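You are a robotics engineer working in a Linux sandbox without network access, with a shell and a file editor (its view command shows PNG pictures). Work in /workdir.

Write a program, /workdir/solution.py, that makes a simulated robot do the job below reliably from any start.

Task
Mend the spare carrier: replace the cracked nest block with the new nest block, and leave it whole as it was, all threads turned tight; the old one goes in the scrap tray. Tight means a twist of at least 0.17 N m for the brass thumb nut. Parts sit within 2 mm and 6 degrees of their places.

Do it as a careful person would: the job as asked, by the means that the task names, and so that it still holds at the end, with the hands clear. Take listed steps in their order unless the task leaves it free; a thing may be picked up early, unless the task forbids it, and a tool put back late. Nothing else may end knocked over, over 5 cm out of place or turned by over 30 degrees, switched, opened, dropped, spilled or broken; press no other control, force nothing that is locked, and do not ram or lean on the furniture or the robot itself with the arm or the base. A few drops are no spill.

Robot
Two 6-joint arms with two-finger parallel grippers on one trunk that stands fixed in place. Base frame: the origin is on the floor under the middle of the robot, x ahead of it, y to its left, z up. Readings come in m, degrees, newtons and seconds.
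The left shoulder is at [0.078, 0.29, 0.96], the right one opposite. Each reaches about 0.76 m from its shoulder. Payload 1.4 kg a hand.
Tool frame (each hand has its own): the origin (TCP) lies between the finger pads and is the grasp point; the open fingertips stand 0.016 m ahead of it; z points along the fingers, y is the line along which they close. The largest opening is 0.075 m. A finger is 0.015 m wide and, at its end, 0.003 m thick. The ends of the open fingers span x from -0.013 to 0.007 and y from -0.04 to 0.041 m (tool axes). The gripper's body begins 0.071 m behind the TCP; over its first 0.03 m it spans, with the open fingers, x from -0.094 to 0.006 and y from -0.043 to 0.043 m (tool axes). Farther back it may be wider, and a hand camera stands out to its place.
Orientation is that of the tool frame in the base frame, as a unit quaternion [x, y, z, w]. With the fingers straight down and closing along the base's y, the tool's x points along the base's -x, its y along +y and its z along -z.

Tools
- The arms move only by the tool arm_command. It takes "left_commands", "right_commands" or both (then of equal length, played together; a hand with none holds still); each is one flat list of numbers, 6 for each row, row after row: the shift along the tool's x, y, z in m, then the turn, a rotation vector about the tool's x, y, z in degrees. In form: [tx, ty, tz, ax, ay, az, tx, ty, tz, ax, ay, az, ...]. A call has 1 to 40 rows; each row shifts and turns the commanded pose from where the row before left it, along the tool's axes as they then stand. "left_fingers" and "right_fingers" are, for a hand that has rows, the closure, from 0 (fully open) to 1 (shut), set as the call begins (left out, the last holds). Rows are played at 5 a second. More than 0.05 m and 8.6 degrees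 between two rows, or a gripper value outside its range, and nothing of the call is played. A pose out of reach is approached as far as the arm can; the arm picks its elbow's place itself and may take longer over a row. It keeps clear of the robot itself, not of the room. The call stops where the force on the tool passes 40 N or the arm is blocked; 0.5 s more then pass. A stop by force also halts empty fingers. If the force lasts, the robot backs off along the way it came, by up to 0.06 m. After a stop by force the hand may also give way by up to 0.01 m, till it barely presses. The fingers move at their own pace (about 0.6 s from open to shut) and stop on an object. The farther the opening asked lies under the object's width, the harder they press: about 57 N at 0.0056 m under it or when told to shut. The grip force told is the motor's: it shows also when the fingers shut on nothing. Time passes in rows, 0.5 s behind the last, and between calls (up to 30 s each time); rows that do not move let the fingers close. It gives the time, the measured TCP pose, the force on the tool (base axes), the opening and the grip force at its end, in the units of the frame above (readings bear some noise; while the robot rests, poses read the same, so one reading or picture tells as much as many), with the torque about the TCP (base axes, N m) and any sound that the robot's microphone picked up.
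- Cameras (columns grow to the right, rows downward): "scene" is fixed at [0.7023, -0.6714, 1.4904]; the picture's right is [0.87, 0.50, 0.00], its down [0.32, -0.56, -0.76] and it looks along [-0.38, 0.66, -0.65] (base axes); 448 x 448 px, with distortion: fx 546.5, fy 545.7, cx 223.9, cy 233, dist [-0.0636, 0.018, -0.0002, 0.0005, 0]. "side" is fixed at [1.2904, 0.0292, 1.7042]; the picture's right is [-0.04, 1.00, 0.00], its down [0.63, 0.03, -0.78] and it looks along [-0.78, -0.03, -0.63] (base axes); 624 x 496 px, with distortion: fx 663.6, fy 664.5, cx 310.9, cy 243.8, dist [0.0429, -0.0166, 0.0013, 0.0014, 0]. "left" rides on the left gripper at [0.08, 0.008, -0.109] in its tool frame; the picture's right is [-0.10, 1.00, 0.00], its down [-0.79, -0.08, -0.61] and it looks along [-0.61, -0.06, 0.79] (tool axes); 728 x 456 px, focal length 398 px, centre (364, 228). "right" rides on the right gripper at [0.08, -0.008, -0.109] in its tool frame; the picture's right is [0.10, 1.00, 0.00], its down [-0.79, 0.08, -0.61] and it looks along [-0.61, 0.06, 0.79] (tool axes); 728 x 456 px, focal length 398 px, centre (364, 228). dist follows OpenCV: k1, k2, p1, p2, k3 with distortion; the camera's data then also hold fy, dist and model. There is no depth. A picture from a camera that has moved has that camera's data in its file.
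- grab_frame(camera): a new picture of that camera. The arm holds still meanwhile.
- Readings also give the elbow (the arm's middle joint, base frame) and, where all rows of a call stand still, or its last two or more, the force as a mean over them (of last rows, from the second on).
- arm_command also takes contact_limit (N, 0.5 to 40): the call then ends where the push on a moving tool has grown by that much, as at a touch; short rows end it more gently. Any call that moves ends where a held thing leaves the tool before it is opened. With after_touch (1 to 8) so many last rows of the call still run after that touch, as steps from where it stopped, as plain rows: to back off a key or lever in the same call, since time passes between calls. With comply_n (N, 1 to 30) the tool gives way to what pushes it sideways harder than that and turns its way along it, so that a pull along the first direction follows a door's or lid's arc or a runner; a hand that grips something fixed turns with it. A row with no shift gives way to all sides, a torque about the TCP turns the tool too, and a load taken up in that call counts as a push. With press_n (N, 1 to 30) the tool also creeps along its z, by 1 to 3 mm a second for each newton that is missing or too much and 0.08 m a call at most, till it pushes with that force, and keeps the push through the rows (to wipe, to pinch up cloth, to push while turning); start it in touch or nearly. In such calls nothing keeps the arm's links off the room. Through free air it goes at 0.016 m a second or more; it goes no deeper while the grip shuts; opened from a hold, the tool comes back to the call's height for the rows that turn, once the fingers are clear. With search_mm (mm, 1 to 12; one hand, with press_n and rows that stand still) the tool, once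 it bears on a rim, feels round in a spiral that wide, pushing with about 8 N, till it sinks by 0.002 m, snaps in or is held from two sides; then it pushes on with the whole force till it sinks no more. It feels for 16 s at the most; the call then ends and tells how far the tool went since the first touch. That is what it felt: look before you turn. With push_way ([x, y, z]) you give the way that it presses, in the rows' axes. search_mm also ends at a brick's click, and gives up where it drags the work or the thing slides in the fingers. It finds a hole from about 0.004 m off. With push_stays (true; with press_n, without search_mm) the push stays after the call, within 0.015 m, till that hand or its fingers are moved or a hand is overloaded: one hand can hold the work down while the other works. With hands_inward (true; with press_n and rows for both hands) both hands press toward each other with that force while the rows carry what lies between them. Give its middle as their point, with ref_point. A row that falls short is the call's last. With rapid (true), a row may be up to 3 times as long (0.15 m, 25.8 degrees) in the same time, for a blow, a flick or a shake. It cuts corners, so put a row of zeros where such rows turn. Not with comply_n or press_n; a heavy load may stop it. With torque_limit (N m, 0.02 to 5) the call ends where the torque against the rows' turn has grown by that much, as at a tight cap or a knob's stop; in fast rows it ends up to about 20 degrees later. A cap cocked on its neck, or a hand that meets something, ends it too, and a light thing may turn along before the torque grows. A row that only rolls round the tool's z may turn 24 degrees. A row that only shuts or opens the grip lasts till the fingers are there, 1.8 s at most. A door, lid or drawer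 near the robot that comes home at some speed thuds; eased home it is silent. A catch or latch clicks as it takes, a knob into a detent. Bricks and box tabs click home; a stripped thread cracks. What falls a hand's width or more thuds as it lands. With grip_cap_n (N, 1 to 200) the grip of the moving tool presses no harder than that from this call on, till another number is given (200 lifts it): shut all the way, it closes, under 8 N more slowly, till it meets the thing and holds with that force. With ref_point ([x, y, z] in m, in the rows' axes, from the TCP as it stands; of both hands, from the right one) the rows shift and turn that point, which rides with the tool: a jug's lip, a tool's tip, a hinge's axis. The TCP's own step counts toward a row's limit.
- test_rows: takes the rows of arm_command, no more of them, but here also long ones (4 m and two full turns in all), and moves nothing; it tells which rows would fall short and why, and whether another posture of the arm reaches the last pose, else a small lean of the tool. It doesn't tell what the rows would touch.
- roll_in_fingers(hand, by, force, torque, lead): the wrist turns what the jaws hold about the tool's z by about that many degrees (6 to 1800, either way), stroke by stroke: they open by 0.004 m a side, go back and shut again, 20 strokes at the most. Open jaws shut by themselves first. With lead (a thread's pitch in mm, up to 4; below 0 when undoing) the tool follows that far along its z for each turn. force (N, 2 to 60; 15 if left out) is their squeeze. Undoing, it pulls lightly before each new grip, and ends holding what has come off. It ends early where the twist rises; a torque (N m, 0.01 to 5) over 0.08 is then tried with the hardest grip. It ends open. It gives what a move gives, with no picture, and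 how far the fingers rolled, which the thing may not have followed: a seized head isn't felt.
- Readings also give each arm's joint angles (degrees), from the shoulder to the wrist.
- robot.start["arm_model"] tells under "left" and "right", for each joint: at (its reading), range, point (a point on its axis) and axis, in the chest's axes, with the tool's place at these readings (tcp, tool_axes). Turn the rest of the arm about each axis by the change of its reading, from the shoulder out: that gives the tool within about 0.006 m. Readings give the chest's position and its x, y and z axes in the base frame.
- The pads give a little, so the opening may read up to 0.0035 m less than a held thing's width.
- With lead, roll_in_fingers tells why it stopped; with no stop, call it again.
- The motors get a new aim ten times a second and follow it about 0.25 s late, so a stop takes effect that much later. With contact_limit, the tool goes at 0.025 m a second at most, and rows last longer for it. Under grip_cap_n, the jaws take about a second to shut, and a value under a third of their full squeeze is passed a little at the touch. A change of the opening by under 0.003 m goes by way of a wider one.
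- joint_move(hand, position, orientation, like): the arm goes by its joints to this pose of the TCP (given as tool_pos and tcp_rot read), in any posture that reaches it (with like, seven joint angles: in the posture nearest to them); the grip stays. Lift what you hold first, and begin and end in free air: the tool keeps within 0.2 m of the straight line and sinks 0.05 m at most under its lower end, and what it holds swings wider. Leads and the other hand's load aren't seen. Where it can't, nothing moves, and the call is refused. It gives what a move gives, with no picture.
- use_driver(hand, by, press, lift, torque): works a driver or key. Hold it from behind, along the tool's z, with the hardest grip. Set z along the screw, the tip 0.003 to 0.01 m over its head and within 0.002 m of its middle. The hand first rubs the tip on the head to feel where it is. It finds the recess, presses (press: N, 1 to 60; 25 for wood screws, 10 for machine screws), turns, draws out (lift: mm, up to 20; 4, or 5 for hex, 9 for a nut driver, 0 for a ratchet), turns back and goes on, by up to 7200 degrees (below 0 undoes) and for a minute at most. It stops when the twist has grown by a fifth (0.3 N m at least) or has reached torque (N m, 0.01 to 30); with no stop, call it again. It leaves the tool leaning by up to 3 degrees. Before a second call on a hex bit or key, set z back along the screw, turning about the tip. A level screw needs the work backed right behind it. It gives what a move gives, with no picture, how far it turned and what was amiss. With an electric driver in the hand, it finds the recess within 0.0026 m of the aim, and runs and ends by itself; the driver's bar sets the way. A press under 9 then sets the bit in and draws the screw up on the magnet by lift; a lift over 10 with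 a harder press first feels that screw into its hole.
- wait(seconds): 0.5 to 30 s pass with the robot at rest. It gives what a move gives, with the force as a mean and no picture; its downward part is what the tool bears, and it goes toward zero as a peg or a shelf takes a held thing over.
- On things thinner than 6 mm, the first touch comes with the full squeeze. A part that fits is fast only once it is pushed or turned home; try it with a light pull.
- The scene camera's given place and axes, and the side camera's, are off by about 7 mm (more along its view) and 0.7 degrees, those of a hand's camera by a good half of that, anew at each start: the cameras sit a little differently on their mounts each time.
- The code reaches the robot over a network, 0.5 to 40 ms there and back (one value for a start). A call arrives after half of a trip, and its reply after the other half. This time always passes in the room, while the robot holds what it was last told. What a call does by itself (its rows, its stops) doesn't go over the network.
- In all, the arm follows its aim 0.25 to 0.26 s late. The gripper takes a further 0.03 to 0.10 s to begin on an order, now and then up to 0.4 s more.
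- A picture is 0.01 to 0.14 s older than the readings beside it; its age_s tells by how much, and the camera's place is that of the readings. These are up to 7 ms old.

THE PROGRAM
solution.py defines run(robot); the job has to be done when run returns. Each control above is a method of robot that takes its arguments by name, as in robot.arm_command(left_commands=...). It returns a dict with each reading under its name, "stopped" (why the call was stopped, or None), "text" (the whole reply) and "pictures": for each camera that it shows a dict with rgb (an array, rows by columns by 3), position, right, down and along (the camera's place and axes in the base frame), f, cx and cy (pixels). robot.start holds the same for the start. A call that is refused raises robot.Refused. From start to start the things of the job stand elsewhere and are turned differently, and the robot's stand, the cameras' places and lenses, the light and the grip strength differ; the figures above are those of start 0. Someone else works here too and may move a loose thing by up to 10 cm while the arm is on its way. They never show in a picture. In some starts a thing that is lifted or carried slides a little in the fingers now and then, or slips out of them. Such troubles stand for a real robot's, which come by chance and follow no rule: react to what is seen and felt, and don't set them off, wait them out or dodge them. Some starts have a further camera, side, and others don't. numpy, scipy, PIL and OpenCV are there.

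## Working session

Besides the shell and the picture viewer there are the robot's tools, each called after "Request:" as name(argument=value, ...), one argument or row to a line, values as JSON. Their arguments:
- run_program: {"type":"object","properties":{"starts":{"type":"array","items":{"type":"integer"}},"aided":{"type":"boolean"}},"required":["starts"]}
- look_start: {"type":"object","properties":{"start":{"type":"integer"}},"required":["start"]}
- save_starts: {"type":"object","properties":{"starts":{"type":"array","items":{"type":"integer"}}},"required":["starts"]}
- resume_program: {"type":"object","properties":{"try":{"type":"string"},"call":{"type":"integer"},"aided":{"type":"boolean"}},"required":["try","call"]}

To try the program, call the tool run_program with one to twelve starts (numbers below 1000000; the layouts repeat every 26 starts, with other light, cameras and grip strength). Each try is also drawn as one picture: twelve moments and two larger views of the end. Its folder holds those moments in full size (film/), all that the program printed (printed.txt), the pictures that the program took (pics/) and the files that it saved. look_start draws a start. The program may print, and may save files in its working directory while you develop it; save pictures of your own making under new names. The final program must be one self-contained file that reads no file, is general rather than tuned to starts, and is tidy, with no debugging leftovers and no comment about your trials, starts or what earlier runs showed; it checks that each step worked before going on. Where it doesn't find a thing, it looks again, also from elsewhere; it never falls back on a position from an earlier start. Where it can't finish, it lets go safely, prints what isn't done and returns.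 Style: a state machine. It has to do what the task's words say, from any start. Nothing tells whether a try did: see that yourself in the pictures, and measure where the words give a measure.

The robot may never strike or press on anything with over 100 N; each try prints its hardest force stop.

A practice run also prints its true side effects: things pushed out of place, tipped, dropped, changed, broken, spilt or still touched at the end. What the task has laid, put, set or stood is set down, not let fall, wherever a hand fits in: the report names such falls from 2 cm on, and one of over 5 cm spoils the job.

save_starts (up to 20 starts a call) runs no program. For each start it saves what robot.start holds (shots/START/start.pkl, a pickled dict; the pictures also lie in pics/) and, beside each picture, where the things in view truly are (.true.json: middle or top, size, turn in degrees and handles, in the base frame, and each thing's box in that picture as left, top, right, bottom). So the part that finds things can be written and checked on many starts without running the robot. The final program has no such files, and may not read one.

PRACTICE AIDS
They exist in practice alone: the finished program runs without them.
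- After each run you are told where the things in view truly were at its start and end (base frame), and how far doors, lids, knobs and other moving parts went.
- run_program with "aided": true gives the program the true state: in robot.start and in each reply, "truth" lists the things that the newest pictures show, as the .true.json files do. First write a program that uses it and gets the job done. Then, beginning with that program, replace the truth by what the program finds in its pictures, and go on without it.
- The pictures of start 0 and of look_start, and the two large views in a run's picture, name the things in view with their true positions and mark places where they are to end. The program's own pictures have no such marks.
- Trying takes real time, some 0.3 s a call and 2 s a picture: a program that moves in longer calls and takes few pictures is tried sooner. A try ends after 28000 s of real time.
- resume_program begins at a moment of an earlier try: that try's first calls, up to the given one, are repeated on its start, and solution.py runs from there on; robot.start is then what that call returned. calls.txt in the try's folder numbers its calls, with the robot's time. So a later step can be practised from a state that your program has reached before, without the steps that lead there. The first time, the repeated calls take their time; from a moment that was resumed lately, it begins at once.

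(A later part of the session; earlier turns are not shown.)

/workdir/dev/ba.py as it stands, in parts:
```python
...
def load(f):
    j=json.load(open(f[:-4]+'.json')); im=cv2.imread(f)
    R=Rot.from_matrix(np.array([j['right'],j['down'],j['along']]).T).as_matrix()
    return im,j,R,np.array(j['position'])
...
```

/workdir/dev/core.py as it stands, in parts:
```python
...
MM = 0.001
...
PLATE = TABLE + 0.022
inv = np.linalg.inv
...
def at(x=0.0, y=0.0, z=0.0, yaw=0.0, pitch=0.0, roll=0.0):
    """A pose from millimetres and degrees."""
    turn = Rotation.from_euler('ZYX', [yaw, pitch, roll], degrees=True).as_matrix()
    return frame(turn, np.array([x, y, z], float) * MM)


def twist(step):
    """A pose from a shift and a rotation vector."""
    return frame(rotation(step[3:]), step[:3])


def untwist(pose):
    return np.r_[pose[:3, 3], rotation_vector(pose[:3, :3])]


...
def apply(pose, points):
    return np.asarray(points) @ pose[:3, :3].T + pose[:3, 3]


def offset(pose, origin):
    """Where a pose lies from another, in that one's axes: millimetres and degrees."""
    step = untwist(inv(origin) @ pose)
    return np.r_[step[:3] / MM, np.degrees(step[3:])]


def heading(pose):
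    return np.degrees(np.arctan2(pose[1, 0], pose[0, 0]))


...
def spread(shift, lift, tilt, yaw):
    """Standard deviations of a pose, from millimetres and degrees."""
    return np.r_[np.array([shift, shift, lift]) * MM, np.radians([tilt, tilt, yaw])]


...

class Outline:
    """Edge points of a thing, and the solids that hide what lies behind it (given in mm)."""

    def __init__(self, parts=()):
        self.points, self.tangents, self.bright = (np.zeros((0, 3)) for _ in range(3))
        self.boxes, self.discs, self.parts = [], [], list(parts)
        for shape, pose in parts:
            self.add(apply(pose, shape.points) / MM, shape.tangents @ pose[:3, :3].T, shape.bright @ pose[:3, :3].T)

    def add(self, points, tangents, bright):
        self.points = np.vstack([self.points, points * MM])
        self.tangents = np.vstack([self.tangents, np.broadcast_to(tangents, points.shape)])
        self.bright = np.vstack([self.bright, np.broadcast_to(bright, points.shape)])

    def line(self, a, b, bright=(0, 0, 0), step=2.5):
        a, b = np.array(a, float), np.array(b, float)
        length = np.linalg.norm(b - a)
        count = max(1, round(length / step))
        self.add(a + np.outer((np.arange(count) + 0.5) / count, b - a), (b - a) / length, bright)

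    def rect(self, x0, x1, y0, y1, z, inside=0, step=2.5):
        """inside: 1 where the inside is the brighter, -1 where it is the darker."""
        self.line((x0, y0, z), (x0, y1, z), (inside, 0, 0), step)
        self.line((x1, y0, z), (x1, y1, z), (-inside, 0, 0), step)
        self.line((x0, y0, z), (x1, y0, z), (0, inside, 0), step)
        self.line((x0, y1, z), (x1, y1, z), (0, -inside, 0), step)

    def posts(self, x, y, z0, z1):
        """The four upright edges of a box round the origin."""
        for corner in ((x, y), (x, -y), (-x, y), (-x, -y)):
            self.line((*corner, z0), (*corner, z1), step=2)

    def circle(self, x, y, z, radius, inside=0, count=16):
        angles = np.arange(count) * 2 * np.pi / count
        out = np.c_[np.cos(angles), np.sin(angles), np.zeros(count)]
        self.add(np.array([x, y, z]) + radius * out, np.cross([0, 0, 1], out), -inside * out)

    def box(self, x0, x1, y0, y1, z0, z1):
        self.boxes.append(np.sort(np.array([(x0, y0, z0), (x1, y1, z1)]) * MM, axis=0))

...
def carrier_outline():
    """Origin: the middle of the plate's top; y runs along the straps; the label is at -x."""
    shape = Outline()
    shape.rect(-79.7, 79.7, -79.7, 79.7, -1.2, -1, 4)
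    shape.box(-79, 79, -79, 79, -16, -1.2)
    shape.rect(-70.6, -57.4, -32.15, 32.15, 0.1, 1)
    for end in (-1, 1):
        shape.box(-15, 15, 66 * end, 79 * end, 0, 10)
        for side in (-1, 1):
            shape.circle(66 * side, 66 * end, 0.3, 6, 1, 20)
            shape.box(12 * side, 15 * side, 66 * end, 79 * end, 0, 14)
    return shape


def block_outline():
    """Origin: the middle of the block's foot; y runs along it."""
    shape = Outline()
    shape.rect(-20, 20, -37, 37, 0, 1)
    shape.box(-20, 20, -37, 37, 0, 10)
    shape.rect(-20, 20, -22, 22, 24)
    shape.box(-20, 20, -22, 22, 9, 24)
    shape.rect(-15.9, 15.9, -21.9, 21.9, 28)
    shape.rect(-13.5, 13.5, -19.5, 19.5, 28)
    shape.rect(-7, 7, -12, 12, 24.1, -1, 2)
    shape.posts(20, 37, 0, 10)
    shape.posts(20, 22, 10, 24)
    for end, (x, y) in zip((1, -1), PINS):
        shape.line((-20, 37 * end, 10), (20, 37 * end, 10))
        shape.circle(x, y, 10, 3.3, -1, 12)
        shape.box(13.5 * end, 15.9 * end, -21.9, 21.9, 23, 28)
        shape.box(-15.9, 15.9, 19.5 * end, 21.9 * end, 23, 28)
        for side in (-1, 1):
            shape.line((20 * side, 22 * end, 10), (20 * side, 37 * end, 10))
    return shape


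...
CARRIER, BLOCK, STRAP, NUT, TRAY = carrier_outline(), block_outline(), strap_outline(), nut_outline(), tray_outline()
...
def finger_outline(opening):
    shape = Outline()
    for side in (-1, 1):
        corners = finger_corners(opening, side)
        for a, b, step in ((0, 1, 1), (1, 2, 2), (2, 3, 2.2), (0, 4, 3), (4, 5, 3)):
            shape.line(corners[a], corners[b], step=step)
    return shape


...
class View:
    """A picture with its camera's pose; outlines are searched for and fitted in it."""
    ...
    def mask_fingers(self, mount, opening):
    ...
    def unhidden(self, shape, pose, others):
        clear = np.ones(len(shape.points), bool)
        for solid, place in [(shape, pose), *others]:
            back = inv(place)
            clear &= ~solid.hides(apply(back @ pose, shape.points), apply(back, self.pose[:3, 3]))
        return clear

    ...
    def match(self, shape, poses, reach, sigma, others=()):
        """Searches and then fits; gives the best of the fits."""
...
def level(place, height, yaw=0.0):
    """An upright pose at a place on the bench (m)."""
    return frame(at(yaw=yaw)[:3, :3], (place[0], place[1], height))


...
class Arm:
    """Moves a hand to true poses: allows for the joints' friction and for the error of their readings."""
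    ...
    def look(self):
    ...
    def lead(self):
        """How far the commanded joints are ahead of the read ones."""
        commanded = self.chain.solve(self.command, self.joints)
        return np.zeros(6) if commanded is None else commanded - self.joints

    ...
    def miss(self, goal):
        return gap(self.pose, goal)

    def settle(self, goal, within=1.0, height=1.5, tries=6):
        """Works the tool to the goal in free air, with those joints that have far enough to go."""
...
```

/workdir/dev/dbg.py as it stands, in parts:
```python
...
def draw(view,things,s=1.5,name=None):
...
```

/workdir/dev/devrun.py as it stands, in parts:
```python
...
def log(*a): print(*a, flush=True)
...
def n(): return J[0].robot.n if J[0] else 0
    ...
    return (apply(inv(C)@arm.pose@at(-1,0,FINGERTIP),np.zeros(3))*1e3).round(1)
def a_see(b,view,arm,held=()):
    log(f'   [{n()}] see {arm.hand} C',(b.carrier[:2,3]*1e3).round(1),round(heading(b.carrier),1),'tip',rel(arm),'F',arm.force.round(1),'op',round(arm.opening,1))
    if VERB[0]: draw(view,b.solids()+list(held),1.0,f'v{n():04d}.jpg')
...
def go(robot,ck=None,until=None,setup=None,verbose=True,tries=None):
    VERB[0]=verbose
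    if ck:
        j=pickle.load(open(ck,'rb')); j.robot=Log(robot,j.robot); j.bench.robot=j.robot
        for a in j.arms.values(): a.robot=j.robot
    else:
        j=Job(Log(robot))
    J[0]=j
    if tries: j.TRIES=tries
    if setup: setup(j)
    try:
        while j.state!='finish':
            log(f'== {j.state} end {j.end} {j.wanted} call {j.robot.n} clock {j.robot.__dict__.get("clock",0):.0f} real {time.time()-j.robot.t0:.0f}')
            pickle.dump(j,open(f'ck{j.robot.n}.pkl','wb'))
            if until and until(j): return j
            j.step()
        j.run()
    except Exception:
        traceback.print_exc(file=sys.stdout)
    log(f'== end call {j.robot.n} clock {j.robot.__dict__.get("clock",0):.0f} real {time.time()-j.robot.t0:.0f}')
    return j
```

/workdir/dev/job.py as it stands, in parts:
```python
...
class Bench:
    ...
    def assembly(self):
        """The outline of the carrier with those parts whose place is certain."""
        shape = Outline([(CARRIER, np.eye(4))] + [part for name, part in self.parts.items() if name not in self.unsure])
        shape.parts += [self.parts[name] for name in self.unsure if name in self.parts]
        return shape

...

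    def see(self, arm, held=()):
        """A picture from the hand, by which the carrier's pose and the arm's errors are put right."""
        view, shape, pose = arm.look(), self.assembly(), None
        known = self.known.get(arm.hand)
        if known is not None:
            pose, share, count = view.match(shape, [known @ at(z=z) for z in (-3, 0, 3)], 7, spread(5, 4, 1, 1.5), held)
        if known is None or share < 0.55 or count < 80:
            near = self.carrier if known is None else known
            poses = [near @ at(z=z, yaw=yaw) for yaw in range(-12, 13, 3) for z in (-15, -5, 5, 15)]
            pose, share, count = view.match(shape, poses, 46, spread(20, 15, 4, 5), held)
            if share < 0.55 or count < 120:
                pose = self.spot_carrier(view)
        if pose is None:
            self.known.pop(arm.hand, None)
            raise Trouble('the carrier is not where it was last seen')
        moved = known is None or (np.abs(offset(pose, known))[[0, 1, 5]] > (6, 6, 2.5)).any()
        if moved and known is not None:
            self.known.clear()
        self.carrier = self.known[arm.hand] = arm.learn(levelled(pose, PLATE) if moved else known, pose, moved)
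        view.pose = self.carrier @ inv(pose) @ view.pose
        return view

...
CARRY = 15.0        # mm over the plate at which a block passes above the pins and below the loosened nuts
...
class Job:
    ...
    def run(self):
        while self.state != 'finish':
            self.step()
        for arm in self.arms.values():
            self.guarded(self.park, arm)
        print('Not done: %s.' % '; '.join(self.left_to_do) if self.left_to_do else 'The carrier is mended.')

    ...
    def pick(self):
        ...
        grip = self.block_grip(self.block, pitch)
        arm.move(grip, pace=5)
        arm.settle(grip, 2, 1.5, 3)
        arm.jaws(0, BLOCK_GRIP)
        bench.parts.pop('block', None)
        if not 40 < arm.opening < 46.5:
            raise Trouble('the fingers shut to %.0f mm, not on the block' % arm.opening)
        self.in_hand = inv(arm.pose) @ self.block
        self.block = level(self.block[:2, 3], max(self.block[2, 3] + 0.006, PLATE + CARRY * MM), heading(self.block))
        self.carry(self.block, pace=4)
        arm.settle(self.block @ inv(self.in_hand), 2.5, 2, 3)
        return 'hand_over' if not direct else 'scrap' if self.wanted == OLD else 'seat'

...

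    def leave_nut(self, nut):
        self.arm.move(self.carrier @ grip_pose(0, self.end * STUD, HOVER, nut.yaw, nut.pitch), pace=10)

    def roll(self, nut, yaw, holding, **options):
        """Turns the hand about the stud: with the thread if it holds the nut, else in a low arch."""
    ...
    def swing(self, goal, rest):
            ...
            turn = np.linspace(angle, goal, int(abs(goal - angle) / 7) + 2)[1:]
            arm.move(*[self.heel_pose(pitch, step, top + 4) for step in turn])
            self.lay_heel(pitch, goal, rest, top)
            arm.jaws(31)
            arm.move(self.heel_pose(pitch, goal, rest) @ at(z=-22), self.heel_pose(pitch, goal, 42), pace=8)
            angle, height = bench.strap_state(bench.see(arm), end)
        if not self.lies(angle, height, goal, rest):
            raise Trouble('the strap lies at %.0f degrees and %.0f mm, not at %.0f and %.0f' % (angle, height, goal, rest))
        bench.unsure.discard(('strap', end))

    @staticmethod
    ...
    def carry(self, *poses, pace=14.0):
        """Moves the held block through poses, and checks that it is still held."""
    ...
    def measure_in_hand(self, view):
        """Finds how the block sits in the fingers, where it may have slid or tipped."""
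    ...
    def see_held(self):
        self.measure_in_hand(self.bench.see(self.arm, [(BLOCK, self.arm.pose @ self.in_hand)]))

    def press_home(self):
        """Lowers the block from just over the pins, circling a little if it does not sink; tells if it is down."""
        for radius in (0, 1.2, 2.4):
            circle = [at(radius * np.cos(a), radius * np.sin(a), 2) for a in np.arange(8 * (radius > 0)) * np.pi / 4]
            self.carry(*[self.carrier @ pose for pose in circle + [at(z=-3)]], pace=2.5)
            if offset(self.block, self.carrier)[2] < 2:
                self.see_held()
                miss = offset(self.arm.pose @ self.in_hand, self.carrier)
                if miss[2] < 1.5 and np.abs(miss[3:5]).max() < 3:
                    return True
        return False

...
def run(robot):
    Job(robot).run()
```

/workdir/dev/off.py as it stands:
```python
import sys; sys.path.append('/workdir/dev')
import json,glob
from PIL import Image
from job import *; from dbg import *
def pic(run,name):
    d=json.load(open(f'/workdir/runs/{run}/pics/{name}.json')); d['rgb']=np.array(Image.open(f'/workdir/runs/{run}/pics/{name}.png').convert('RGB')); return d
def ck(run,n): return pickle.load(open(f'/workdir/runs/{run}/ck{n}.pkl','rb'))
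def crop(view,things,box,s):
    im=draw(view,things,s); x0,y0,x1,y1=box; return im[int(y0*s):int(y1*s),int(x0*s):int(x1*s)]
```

View /workdir/dev/m.png

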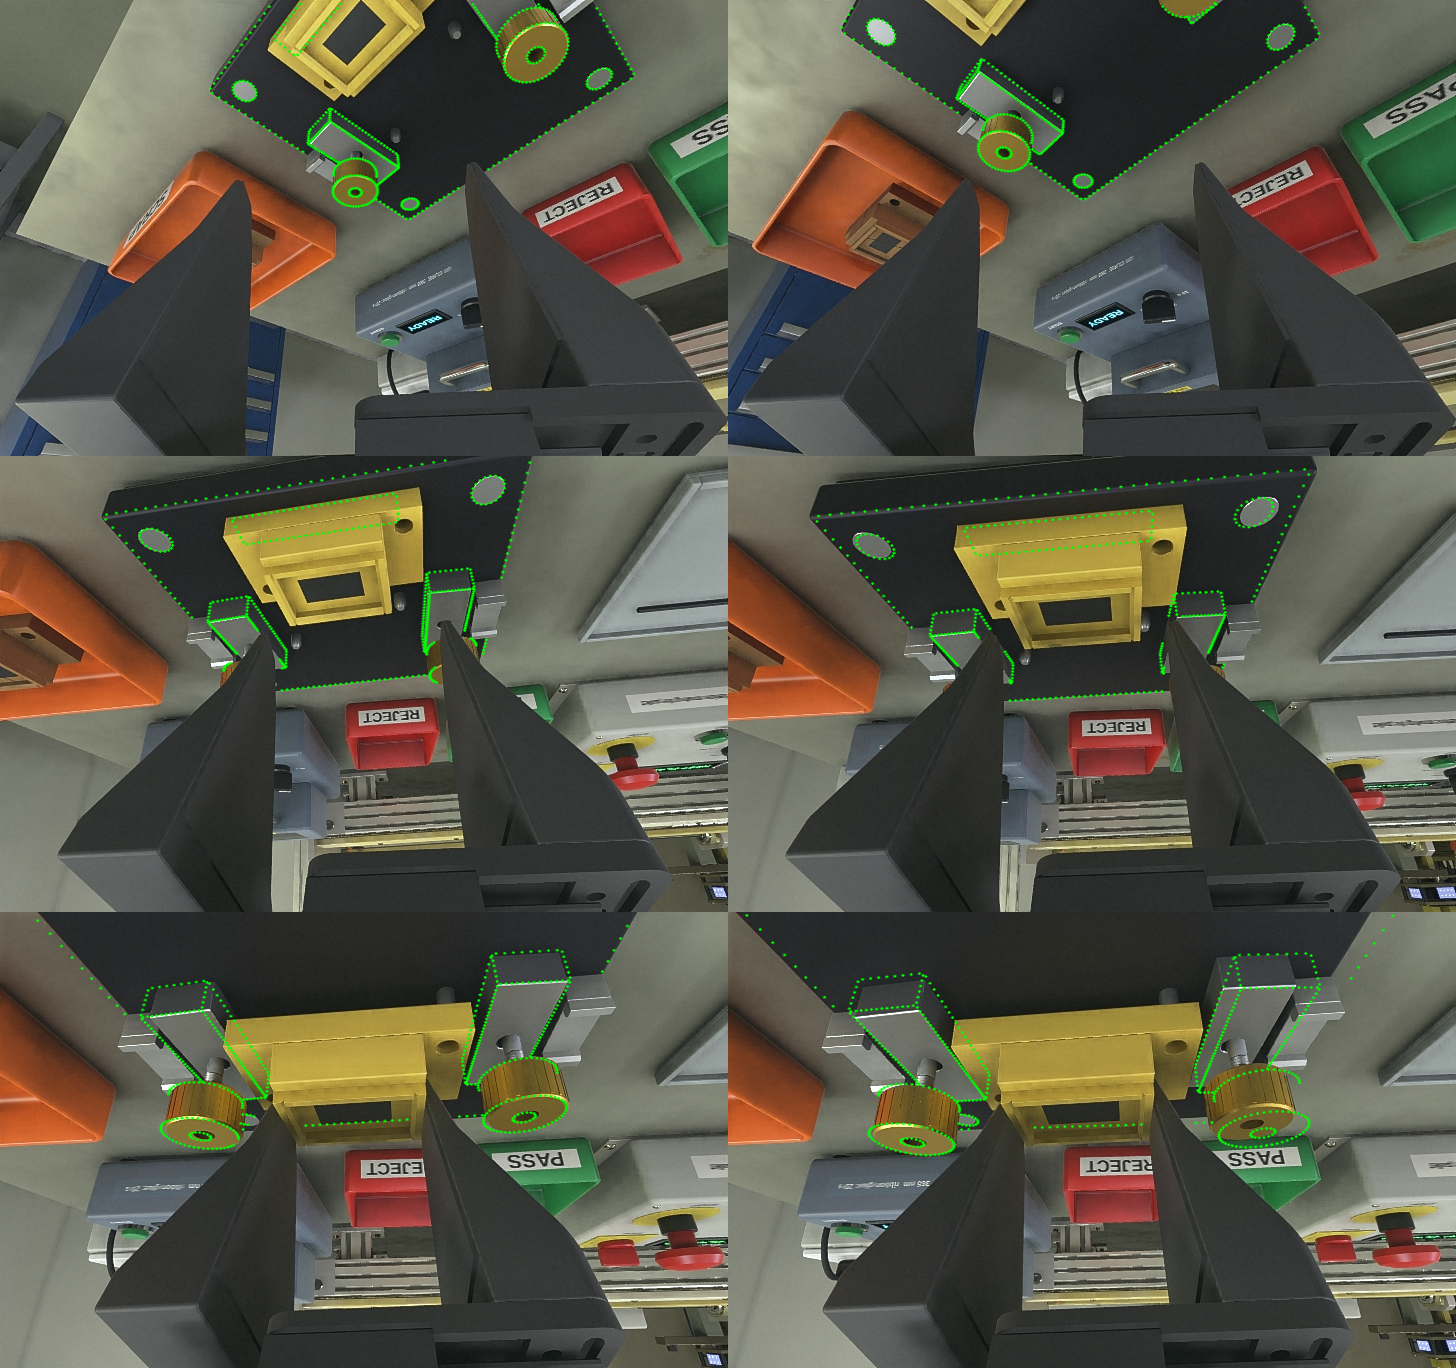

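```bash
cd /workdir/dev; cat > t.py <<'EOF'
from off import *
R='015_start1'
S=Outline()
for end in (-1,1):
    S.rect(-15,15,66*end,79*end,0,0,1); S.rect(-12,12,66*end,79*end,10,0,1); S.box(-15,15,66*end,79*end,0,10)
    for side in (-1,1):
        S.rect(12*side,15*side,66*end,79*end,14,0,1); S.box(12*side,15*side,66*end,79*end,0,14)
        for y in (66,79): S.line((15*side,y*end,0),(15*side,y*end,14),step=1)
for x,y in PINS:
    S.circle(x,y,0,3,0,16); S.circle(x,y,8,1.5,0,8)
S.rect(-80,80,-80,80,-15,0,3); S.rect(-80,80,-80,80,-1.2,0,3); S.rect(-74,74,-74,74,-22,0,3); S.box(-79,79,-79,79,-15,-1.2)
ims=[]
for name,boxes in (('268_left',[(170,130,320,230),(380,100,530,200)]),('263_left',[(280,100,430,200),(200,20,350,120)]),('268_left',[(90,0,240,100),(420,0,570,100)])):
    _,op,P=pickle.load(open(f'/tmp/{name}.pkl','rb')); v=View(pic(R,name)); v.pose=np.eye(4)
    ims.append(np.hstack([crop(v,[(S,P)],bx,5) for bx in boxes]))
cv2.imwrite('/workdir/dev/m.png',np.vstack(ims))
EOF
python3 t.py
```

```text
(no output)
```

View /workdir/dev/m.png

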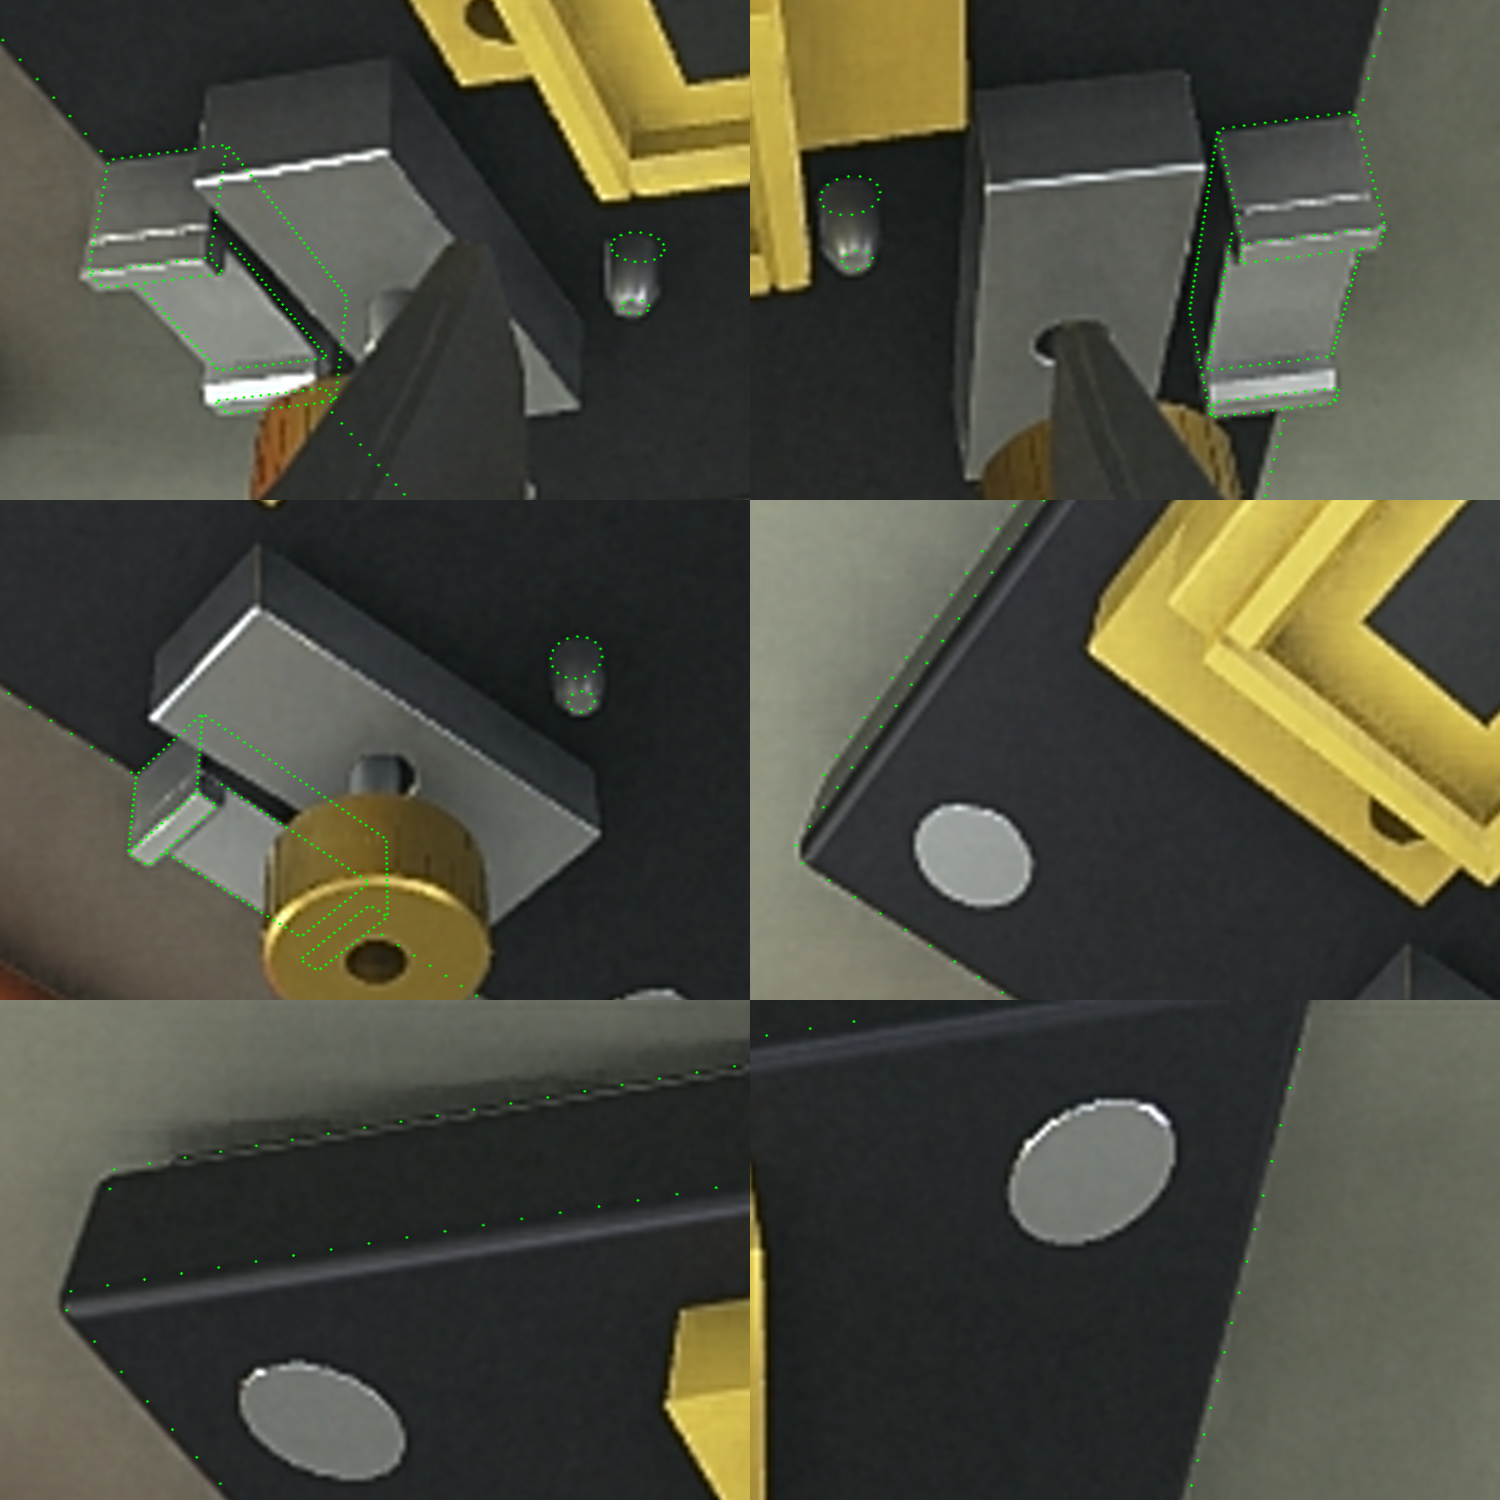

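```bash
cd /workdir/dev; python3 - <<'EOF'
p='core.py'; s=open(p).read()
old=s[s.index("class Outline:"):s.index("    def posts(self")]
new='''class Outline:
    """Edge points of a thing, and the solids that hide what lies behind it (given in mm).

    A point may have a side that is the brighter, and a side from which alone it is an edge."""

    def __init__(self, parts=()):
        self.points, self.tangents, self.bright, self.facing = (np.zeros((0, 3)) for _ in range(4))
        self.boxes, self.discs, self.parts = [], [], list(parts)
        for shape, pose in parts:
            self.add(apply(pose, shape.points) / MM, *(v @ pose[:3, :3].T for v in (shape.tangents, shape.bright, shape.facing)))

    def add(self, points, tangents, bright, facing=(0, 0, 0)):
        self.points = np.vstack([self.points, points * MM])
        self.tangents = np.vstack([self.tangents, np.broadcast_to(tangents, points.shape)])
        self.bright = np.vstack([self.bright, np.broadcast_to(bright, points.shape)])
        self.facing = np.vstack([self.facing, np.broadcast_to(facing, points.shape)])

    def line(self, a, b, step=2.5, bright=(0, 0, 0), facing=(0, 0, 0)):
        a, b = np.array(a, float), np.array(b, float)
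        length = np.linalg.norm(b - a)
        count = max(1, round(length / step))
        self.add(a + np.outer((np.arange(count) + 0.5) / count, b - a), (b - a) / length, bright, facing)

    def rect(self, x0, x1, y0, y1, z, bright=0, step=2.5, facing=0):
        """bright and facing: 1 for the inside, -1 for the outside."""
        corners = np.array([(x0, y0, z), (x1, y0, z), (x1, y1, z), (x0, y1, z)], float)
        for a, b in zip(corners, np.roll(corners, 1, axis=0)):
            inward = np.sign(corners.mean(0) - (a + b) / 2) * (a == b) * (1, 1, 0)
            self.line(a, b, step, bright * inward, facing * inward)

'''
s=s.replace(old,new)
s=s.replace('''    def circle(self, x, y, z, radius, inside=0, count=16):''','''    def circle(self, x, y, z, radius, bright=0, count=16):''').replace("np.cross([0, 0, 1], out), -inside * out)","np.cross([0, 0, 1], out), -bright * out)")
old=s[s.index("    shape.rect(-79.7, 79.7"):s.index("def block_outline")]
new='''    shape.rect(-79.7, 79.7, -79.7, 79.7, -1.2, -1, 4, facing=1)
    shape.rect(-79.7, 79.7, -79.7, 79.7, -15.2, -1, 4, facing=-1)
    shape.box(-79, 79, -79, 79, -15, -1.2)
    shape.rect(-70.6, -57.4, -32.15, 32.15, 0.1, 1)
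    for end in (-1, 1):
        shape.box(-15, 15, 66 * end, 79 * end, 0, 10)
        for y in (66 * end, 79 * end):
            shape.line((-12, y, 10), (12, y, 10), 1.5)
        for side in (-1, 1):
            shape.circle(66 * side, 66 * end, 0.3, 6, 1, 20)
            shape.box(12 * side, 15 * side, 66 * end, 79 * end, 0, 14)
            shape.line((15 * side, 66 * end, 0), (15 * side, 79 * end, 0), 1.5, (-side, 0, 0))
            shape.line((13.5 * side, 66 * end, 14), (13.5 * side, 79 * end, 14), 99)
            for x, facing in ((12, side), (15, -side)):
                shape.line((x * side, 66 * end, 14), (x * side, 79 * end, 14), 1.5, facing=(facing, 0, 0))
            for y in (66 * end, 79 * end):
                shape.line((15 * side, y, 0), (15 * side, y, 14), 1.5)
    return shape


'''.replace("            shape.line((13.5 * side, 66 * end, 14), (13.5 * side, 79 * end, 14), 99)\n","")
s=s.replace(old,new)
s=s.replace('''        clear = np.ones(len(shape.points), bool)
''','''        clear = ((apply(inv(pose), self.pose[:3, 3]) - shape.points) * shape.facing).sum(1) >= 0
''')
s=s.replace("shape.line(corners[a], corners[b], step=step)","shape.line(corners[a], corners[b], step)")
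open(p,'w').write(s)
EOF
grep -n "\.line(" core.py | cut -c1-150
cat > t.py <<'EOF'
from off import *
import core
R='015_start1'; j=ck(R,240); b=j.bench; arm=j.arms['left']
b.parts={k:({'strap':STRAP,'nut':NUT}[k[0]],v[1]) for k,v in b.parts.items()}
b.unsure={('strap',1),('strap',-1)}
ims=[]
H=twist(np.r_[np.array([12.1,.6,27])*1e-3,np.radians([.7,-151.7,1.1])])
for name in '255 277 285 290 298 300 303 305 308 310 312 314 317 324 331 338 341'.split():
    v=View(pic(R,name+'_left')); tool=v.pose@inv(arm.nominal_mount); v.pose=tool@arm.mount; v.mask_fingers(arm.mount,43.5)
    held=tool@H
    pinch = inv(held) @ tool @ at(z=8)
    poses = [held @ pinch @ at(pitch=pitch) @ inv(pinch) @ at(z=z) for pitch in range(-18, 19, 3) for z in (-6, -3, 0, 3)]
    B,s2,c2=v.match(BLOCK,poses,6,np.r_[np.array([4, 1.0, 4]) * MM, np.radians([1.5, 6, 1.5])])
    C0=at(362,58,822,3,1,-1.8)
    poses=[C0@at(z=z) for z in (-3,0,3)]
    P,sh,c=v.match(b.assembly(),poses,7,spread(5,4,1,1.5),[(BLOCK,B)]); print(name,mm(untwist(P)),round(sh,2),c,'block',offset(B,P).round(1),round(s2,2),c2)
    if name in '255 285 290 300'.split(): ims.append(draw(v,[(b.assembly(),P),(BLOCK,B)],1))
cv2.imwrite('/workdir/dev/m.png',np.vstack([np.hstack(ims[i:i+2]) for i in (0,2)]))
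EOF
python3 t.py
```

```text
111:            self.line(a, b, step, bright * inward, facing * inward)
116:            self.line((*corner, z0), (*corner, z1), step=2)
163:            shape.line((-12, y, 10), (12, y, 10), 1.5)
167:            shape.line((15 * side, 66 * end, 0), (15 * side, 79 * end, 0), 1.5, (-side, 0, 0))
169:                shape.line((x * side, 66 * end, 14), (x * side, 79 * end, 14), 1.5, facing=(facing, 0, 0))
171:                shape.line((15 * side, y, 0), (15 * side, y, 14), 1.5)
188:        shape.line((-20, 37 * end, 10), (20, 37 * end, 10))
193:            shape.line((20 * side, 22 * end, 10), (20 * side, 37 * end, 10))
222:            shape.line(((62 - inset) * side, -66, z), ((62 - inset) * side, 66, z), step=4)
223:            shape.line((-53, (75 - inset) * side, z), (53, (75 - inset) * side, z), step=4)
247:            shape.line(corners[a], corners[b], step)
255 [363.   58.9 821.3  -2.3   1.2   2.5] 0.85 310 block [-56.2   4.2  10.5   0.2   1.2   0.6] 0.96 213
277 [363.   58.1 822.2  -2.4   1.2   2.4] 0.83 363 block [-52.5   5.1  16.    0.3   0.3  -0.7] 0.95 228
285 [364.7  58.8 822.5  -2.3   1.    2.7] 0.93 323 block [-2.  -2.  13.1 -0.1  1.6 -0.7] 0.91 230
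290 [363.6  57.5 822.4  -2.3   1.    2.4] 0.86 338 block [ 2.8  0.8  8.8  0.  -0.1  0.3] 0.92 228
298 [363.2  58.  822.4  -2.2   1.1   2.4] 0.88 335 block [ 1.  -0.2  9.3  0.3  0.1  0.5] 0.92 229
300 [363.6  57.6 821.8  -2.2   0.9   2.4] 0.81 302 block [0.2 0.2 0.4 0.4 0.4 0.5] 0.88 229
303 [364.3  58.5 821.7  -2.3   0.9   2.5] 0.81 299 block [ 0.3 -0.2  0.5  0.3 -0.1  0.1] 0.9 229
305 [364.7  59.1 821.6  -2.2   1.    2.7] 0.81 300 block [ 0.4 -0.5  0.5  0.4  0.  -0. ] 0.89 229
308 [364.9  58.9 823.1  -2.4   0.9   2.6] 0.87 336 block [ 1.5 -1.  11.   0.1 -0.5  0.1] 0.89 228
310 [365.   59.1 821.9  -2.3   1.    2.8] 0.79 300 block [ 0.4  0.1  0.5  0.3 -0.1  0.1] 0.89 228
312 [364.9  59.3 821.8  -2.3   1.    2.7] 0.81 299 block [ 0.4 -0.1  0.5  0.4  0.1  0.2] 0.89 228
314 [364.7  59.2 821.6  -2.2   1.    2.7] 0.81 300 block [ 0.5 -0.5  0.4  0.2 -0.1 -0. ] 0.89 228
317 [365.2  58.7 822.9  -2.4   0.9   2.8] 0.89 335 block [ 1.2 -0.9 12.1  0.1 -0.3  0. ] 0.9 228
324 [365.   58.6 822.5  -2.4   0.9   2.7] 0.84 338 block [ 2.2 -0.2  9.6 -0.1 -0.7  0.2] 0.89 228
331 [364.9  58.9 822.8  -2.4   0.9   2.7] 0.89 333 block [ 0.3 -0.2 12.6  0.8  0.9  0.2] 0.9 216
338 [364.8  58.2 822.8  -2.4   0.9   2.6] 0.83 336 block [ 2.5  0.4  9.6  0.5 -0.3  0.5] 0.91 216
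341 [364.4  57.8 822.6  -2.4   0.9   2.5] 0.87 337 block [ 2.4 -0.   9.1  0.4 -0.4  0.4] 0.91 215
```

View /workdir/dev/m.png

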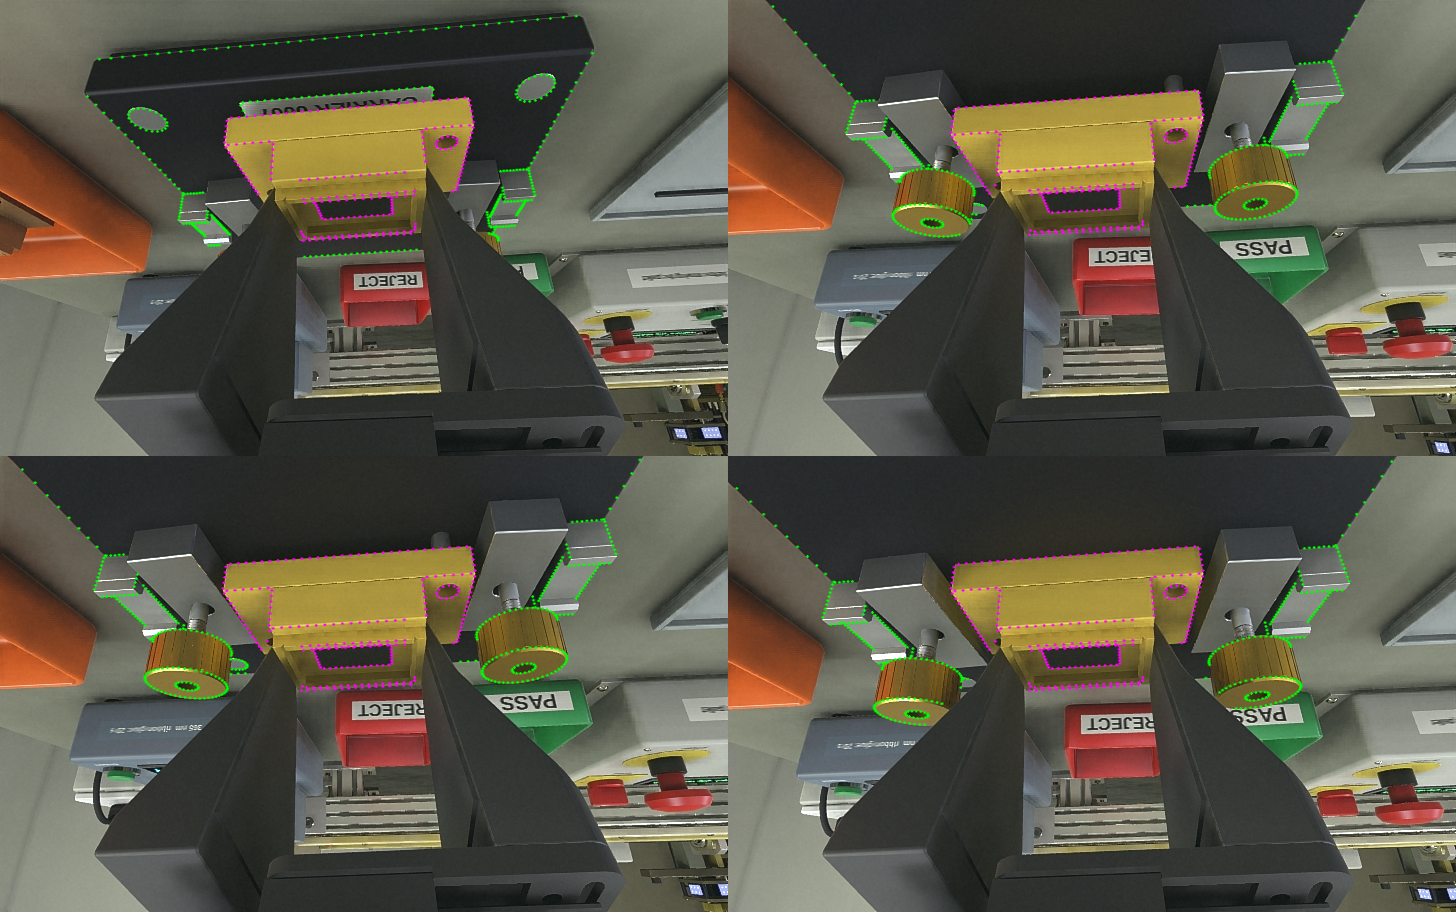

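```bash
cd /workdir/dev; python3 - <<'EOF'
p='job.py'; s=open(p).read()
def rep(a,b,n=1):
    global s
    assert s.count(a)>=1,a
    s=s.replace(a,b)
rep('''    def see(self, arm, held=()):
        """A picture from the hand, by which the carrier's pose and the arm's errors are put right."""
        view, shape, pose = arm.look(), self.assembly(), None
''','''    def see(self, arm, view=None, held=()):
        """A picture from the hand, by which the carrier's pose and the arm's errors are put right."""
        view, shape, pose = view or arm.look(), self.assembly(), None
''')
rep('''        self.measure_in_hand(self.bench.see(self.arm, [(BLOCK, self.arm.pose @ self.in_hand)]))
''','''        view = self.arm.look()
        self.measure_in_hand(view)
        self.bench.see(self.arm, view, [(BLOCK, self.arm.pose @ self.in_hand)])
''')
rep('''        bench.unsure.discard(('strap', end))
''','')
rep('''    def leave_nut(self, nut):
''','''    def leave_nut(self, nut):
        self.bench.unsure.discard(('nut', self.end))
''')
rep('''        self.block = level(self.block[:2, 3], max(self.block[2, 3] + 0.006, PLATE + CARRY * MM), heading(self.block))
        self.carry(self.block, pace=4)
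        arm.settle(self.block @ inv(self.in_hand), 2.5, 2, 3)
''','''        raised = level(self.block[:2, 3], max(self.block[2, 3] + 0.006, PLATE + CARRY * MM), heading(self.block))
        self.carry(raised, pace=4)
        self.measure_in_hand(arm.look())
        arm.settle(raised @ inv(self.in_hand), 2.5, 2, 3)
''')
rep('''            if offset(self.block, self.carrier)[2] < 2:
''','''            if offset(self.block, self.carrier)[2] < 3:
''')
rep("if miss[2] < 1.5 and np.abs(miss[3:5]).max() < 3:","if miss[2] < 2 and np.abs(miss[3:5]).max() < 3:")
open(p,'w').write(s)
p='devrun.py'; s=open(p).read()
rep("def a_see(b,view,arm,held=()):","def a_see(b,view,arm,v0=None,held=()):")
rep("def go(",'''SENDS=[]
_send=Arm.send
def send(self,commands,**o):
    q0,l0,lag=self.joints.copy(),self.lead(),self.lag.copy(); who=[f.name for f in traceback.extract_stack()[-5:-1]]
    try: _send(self,commands,**o)
    finally: SENDS.append(dict(n=n(),hand=self.hand,who=who,q0=q0,l0=l0,lag=lag,q1=self.joints.copy(),l1=self.lead(),rows=len(commands),F=self.force,M=self.moment,op=self.opening))
Arm.send=send
def go(''')
rep("    log(f'== end call","    pickle.dump(SENDS,open('sends.pkl','wb'))\n    log(f'== end call")
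rep("            if until and until(j): return j","            if until and until(j): break")
rep("        j.run()\n","        else: j.run()\n")
rep("    log(f'== end call {j.robot.n}","    log('\\n'*60); log(f'== end call {j.robot.n}")
open(p,'w').write(s)
EOF
python3 -c "import devrun"; cat ../solution.py
```

```text
import sys; sys.path.append('/workdir/dev')
from devrun import *
def run(robot):
    go(robot,tries=2)
```

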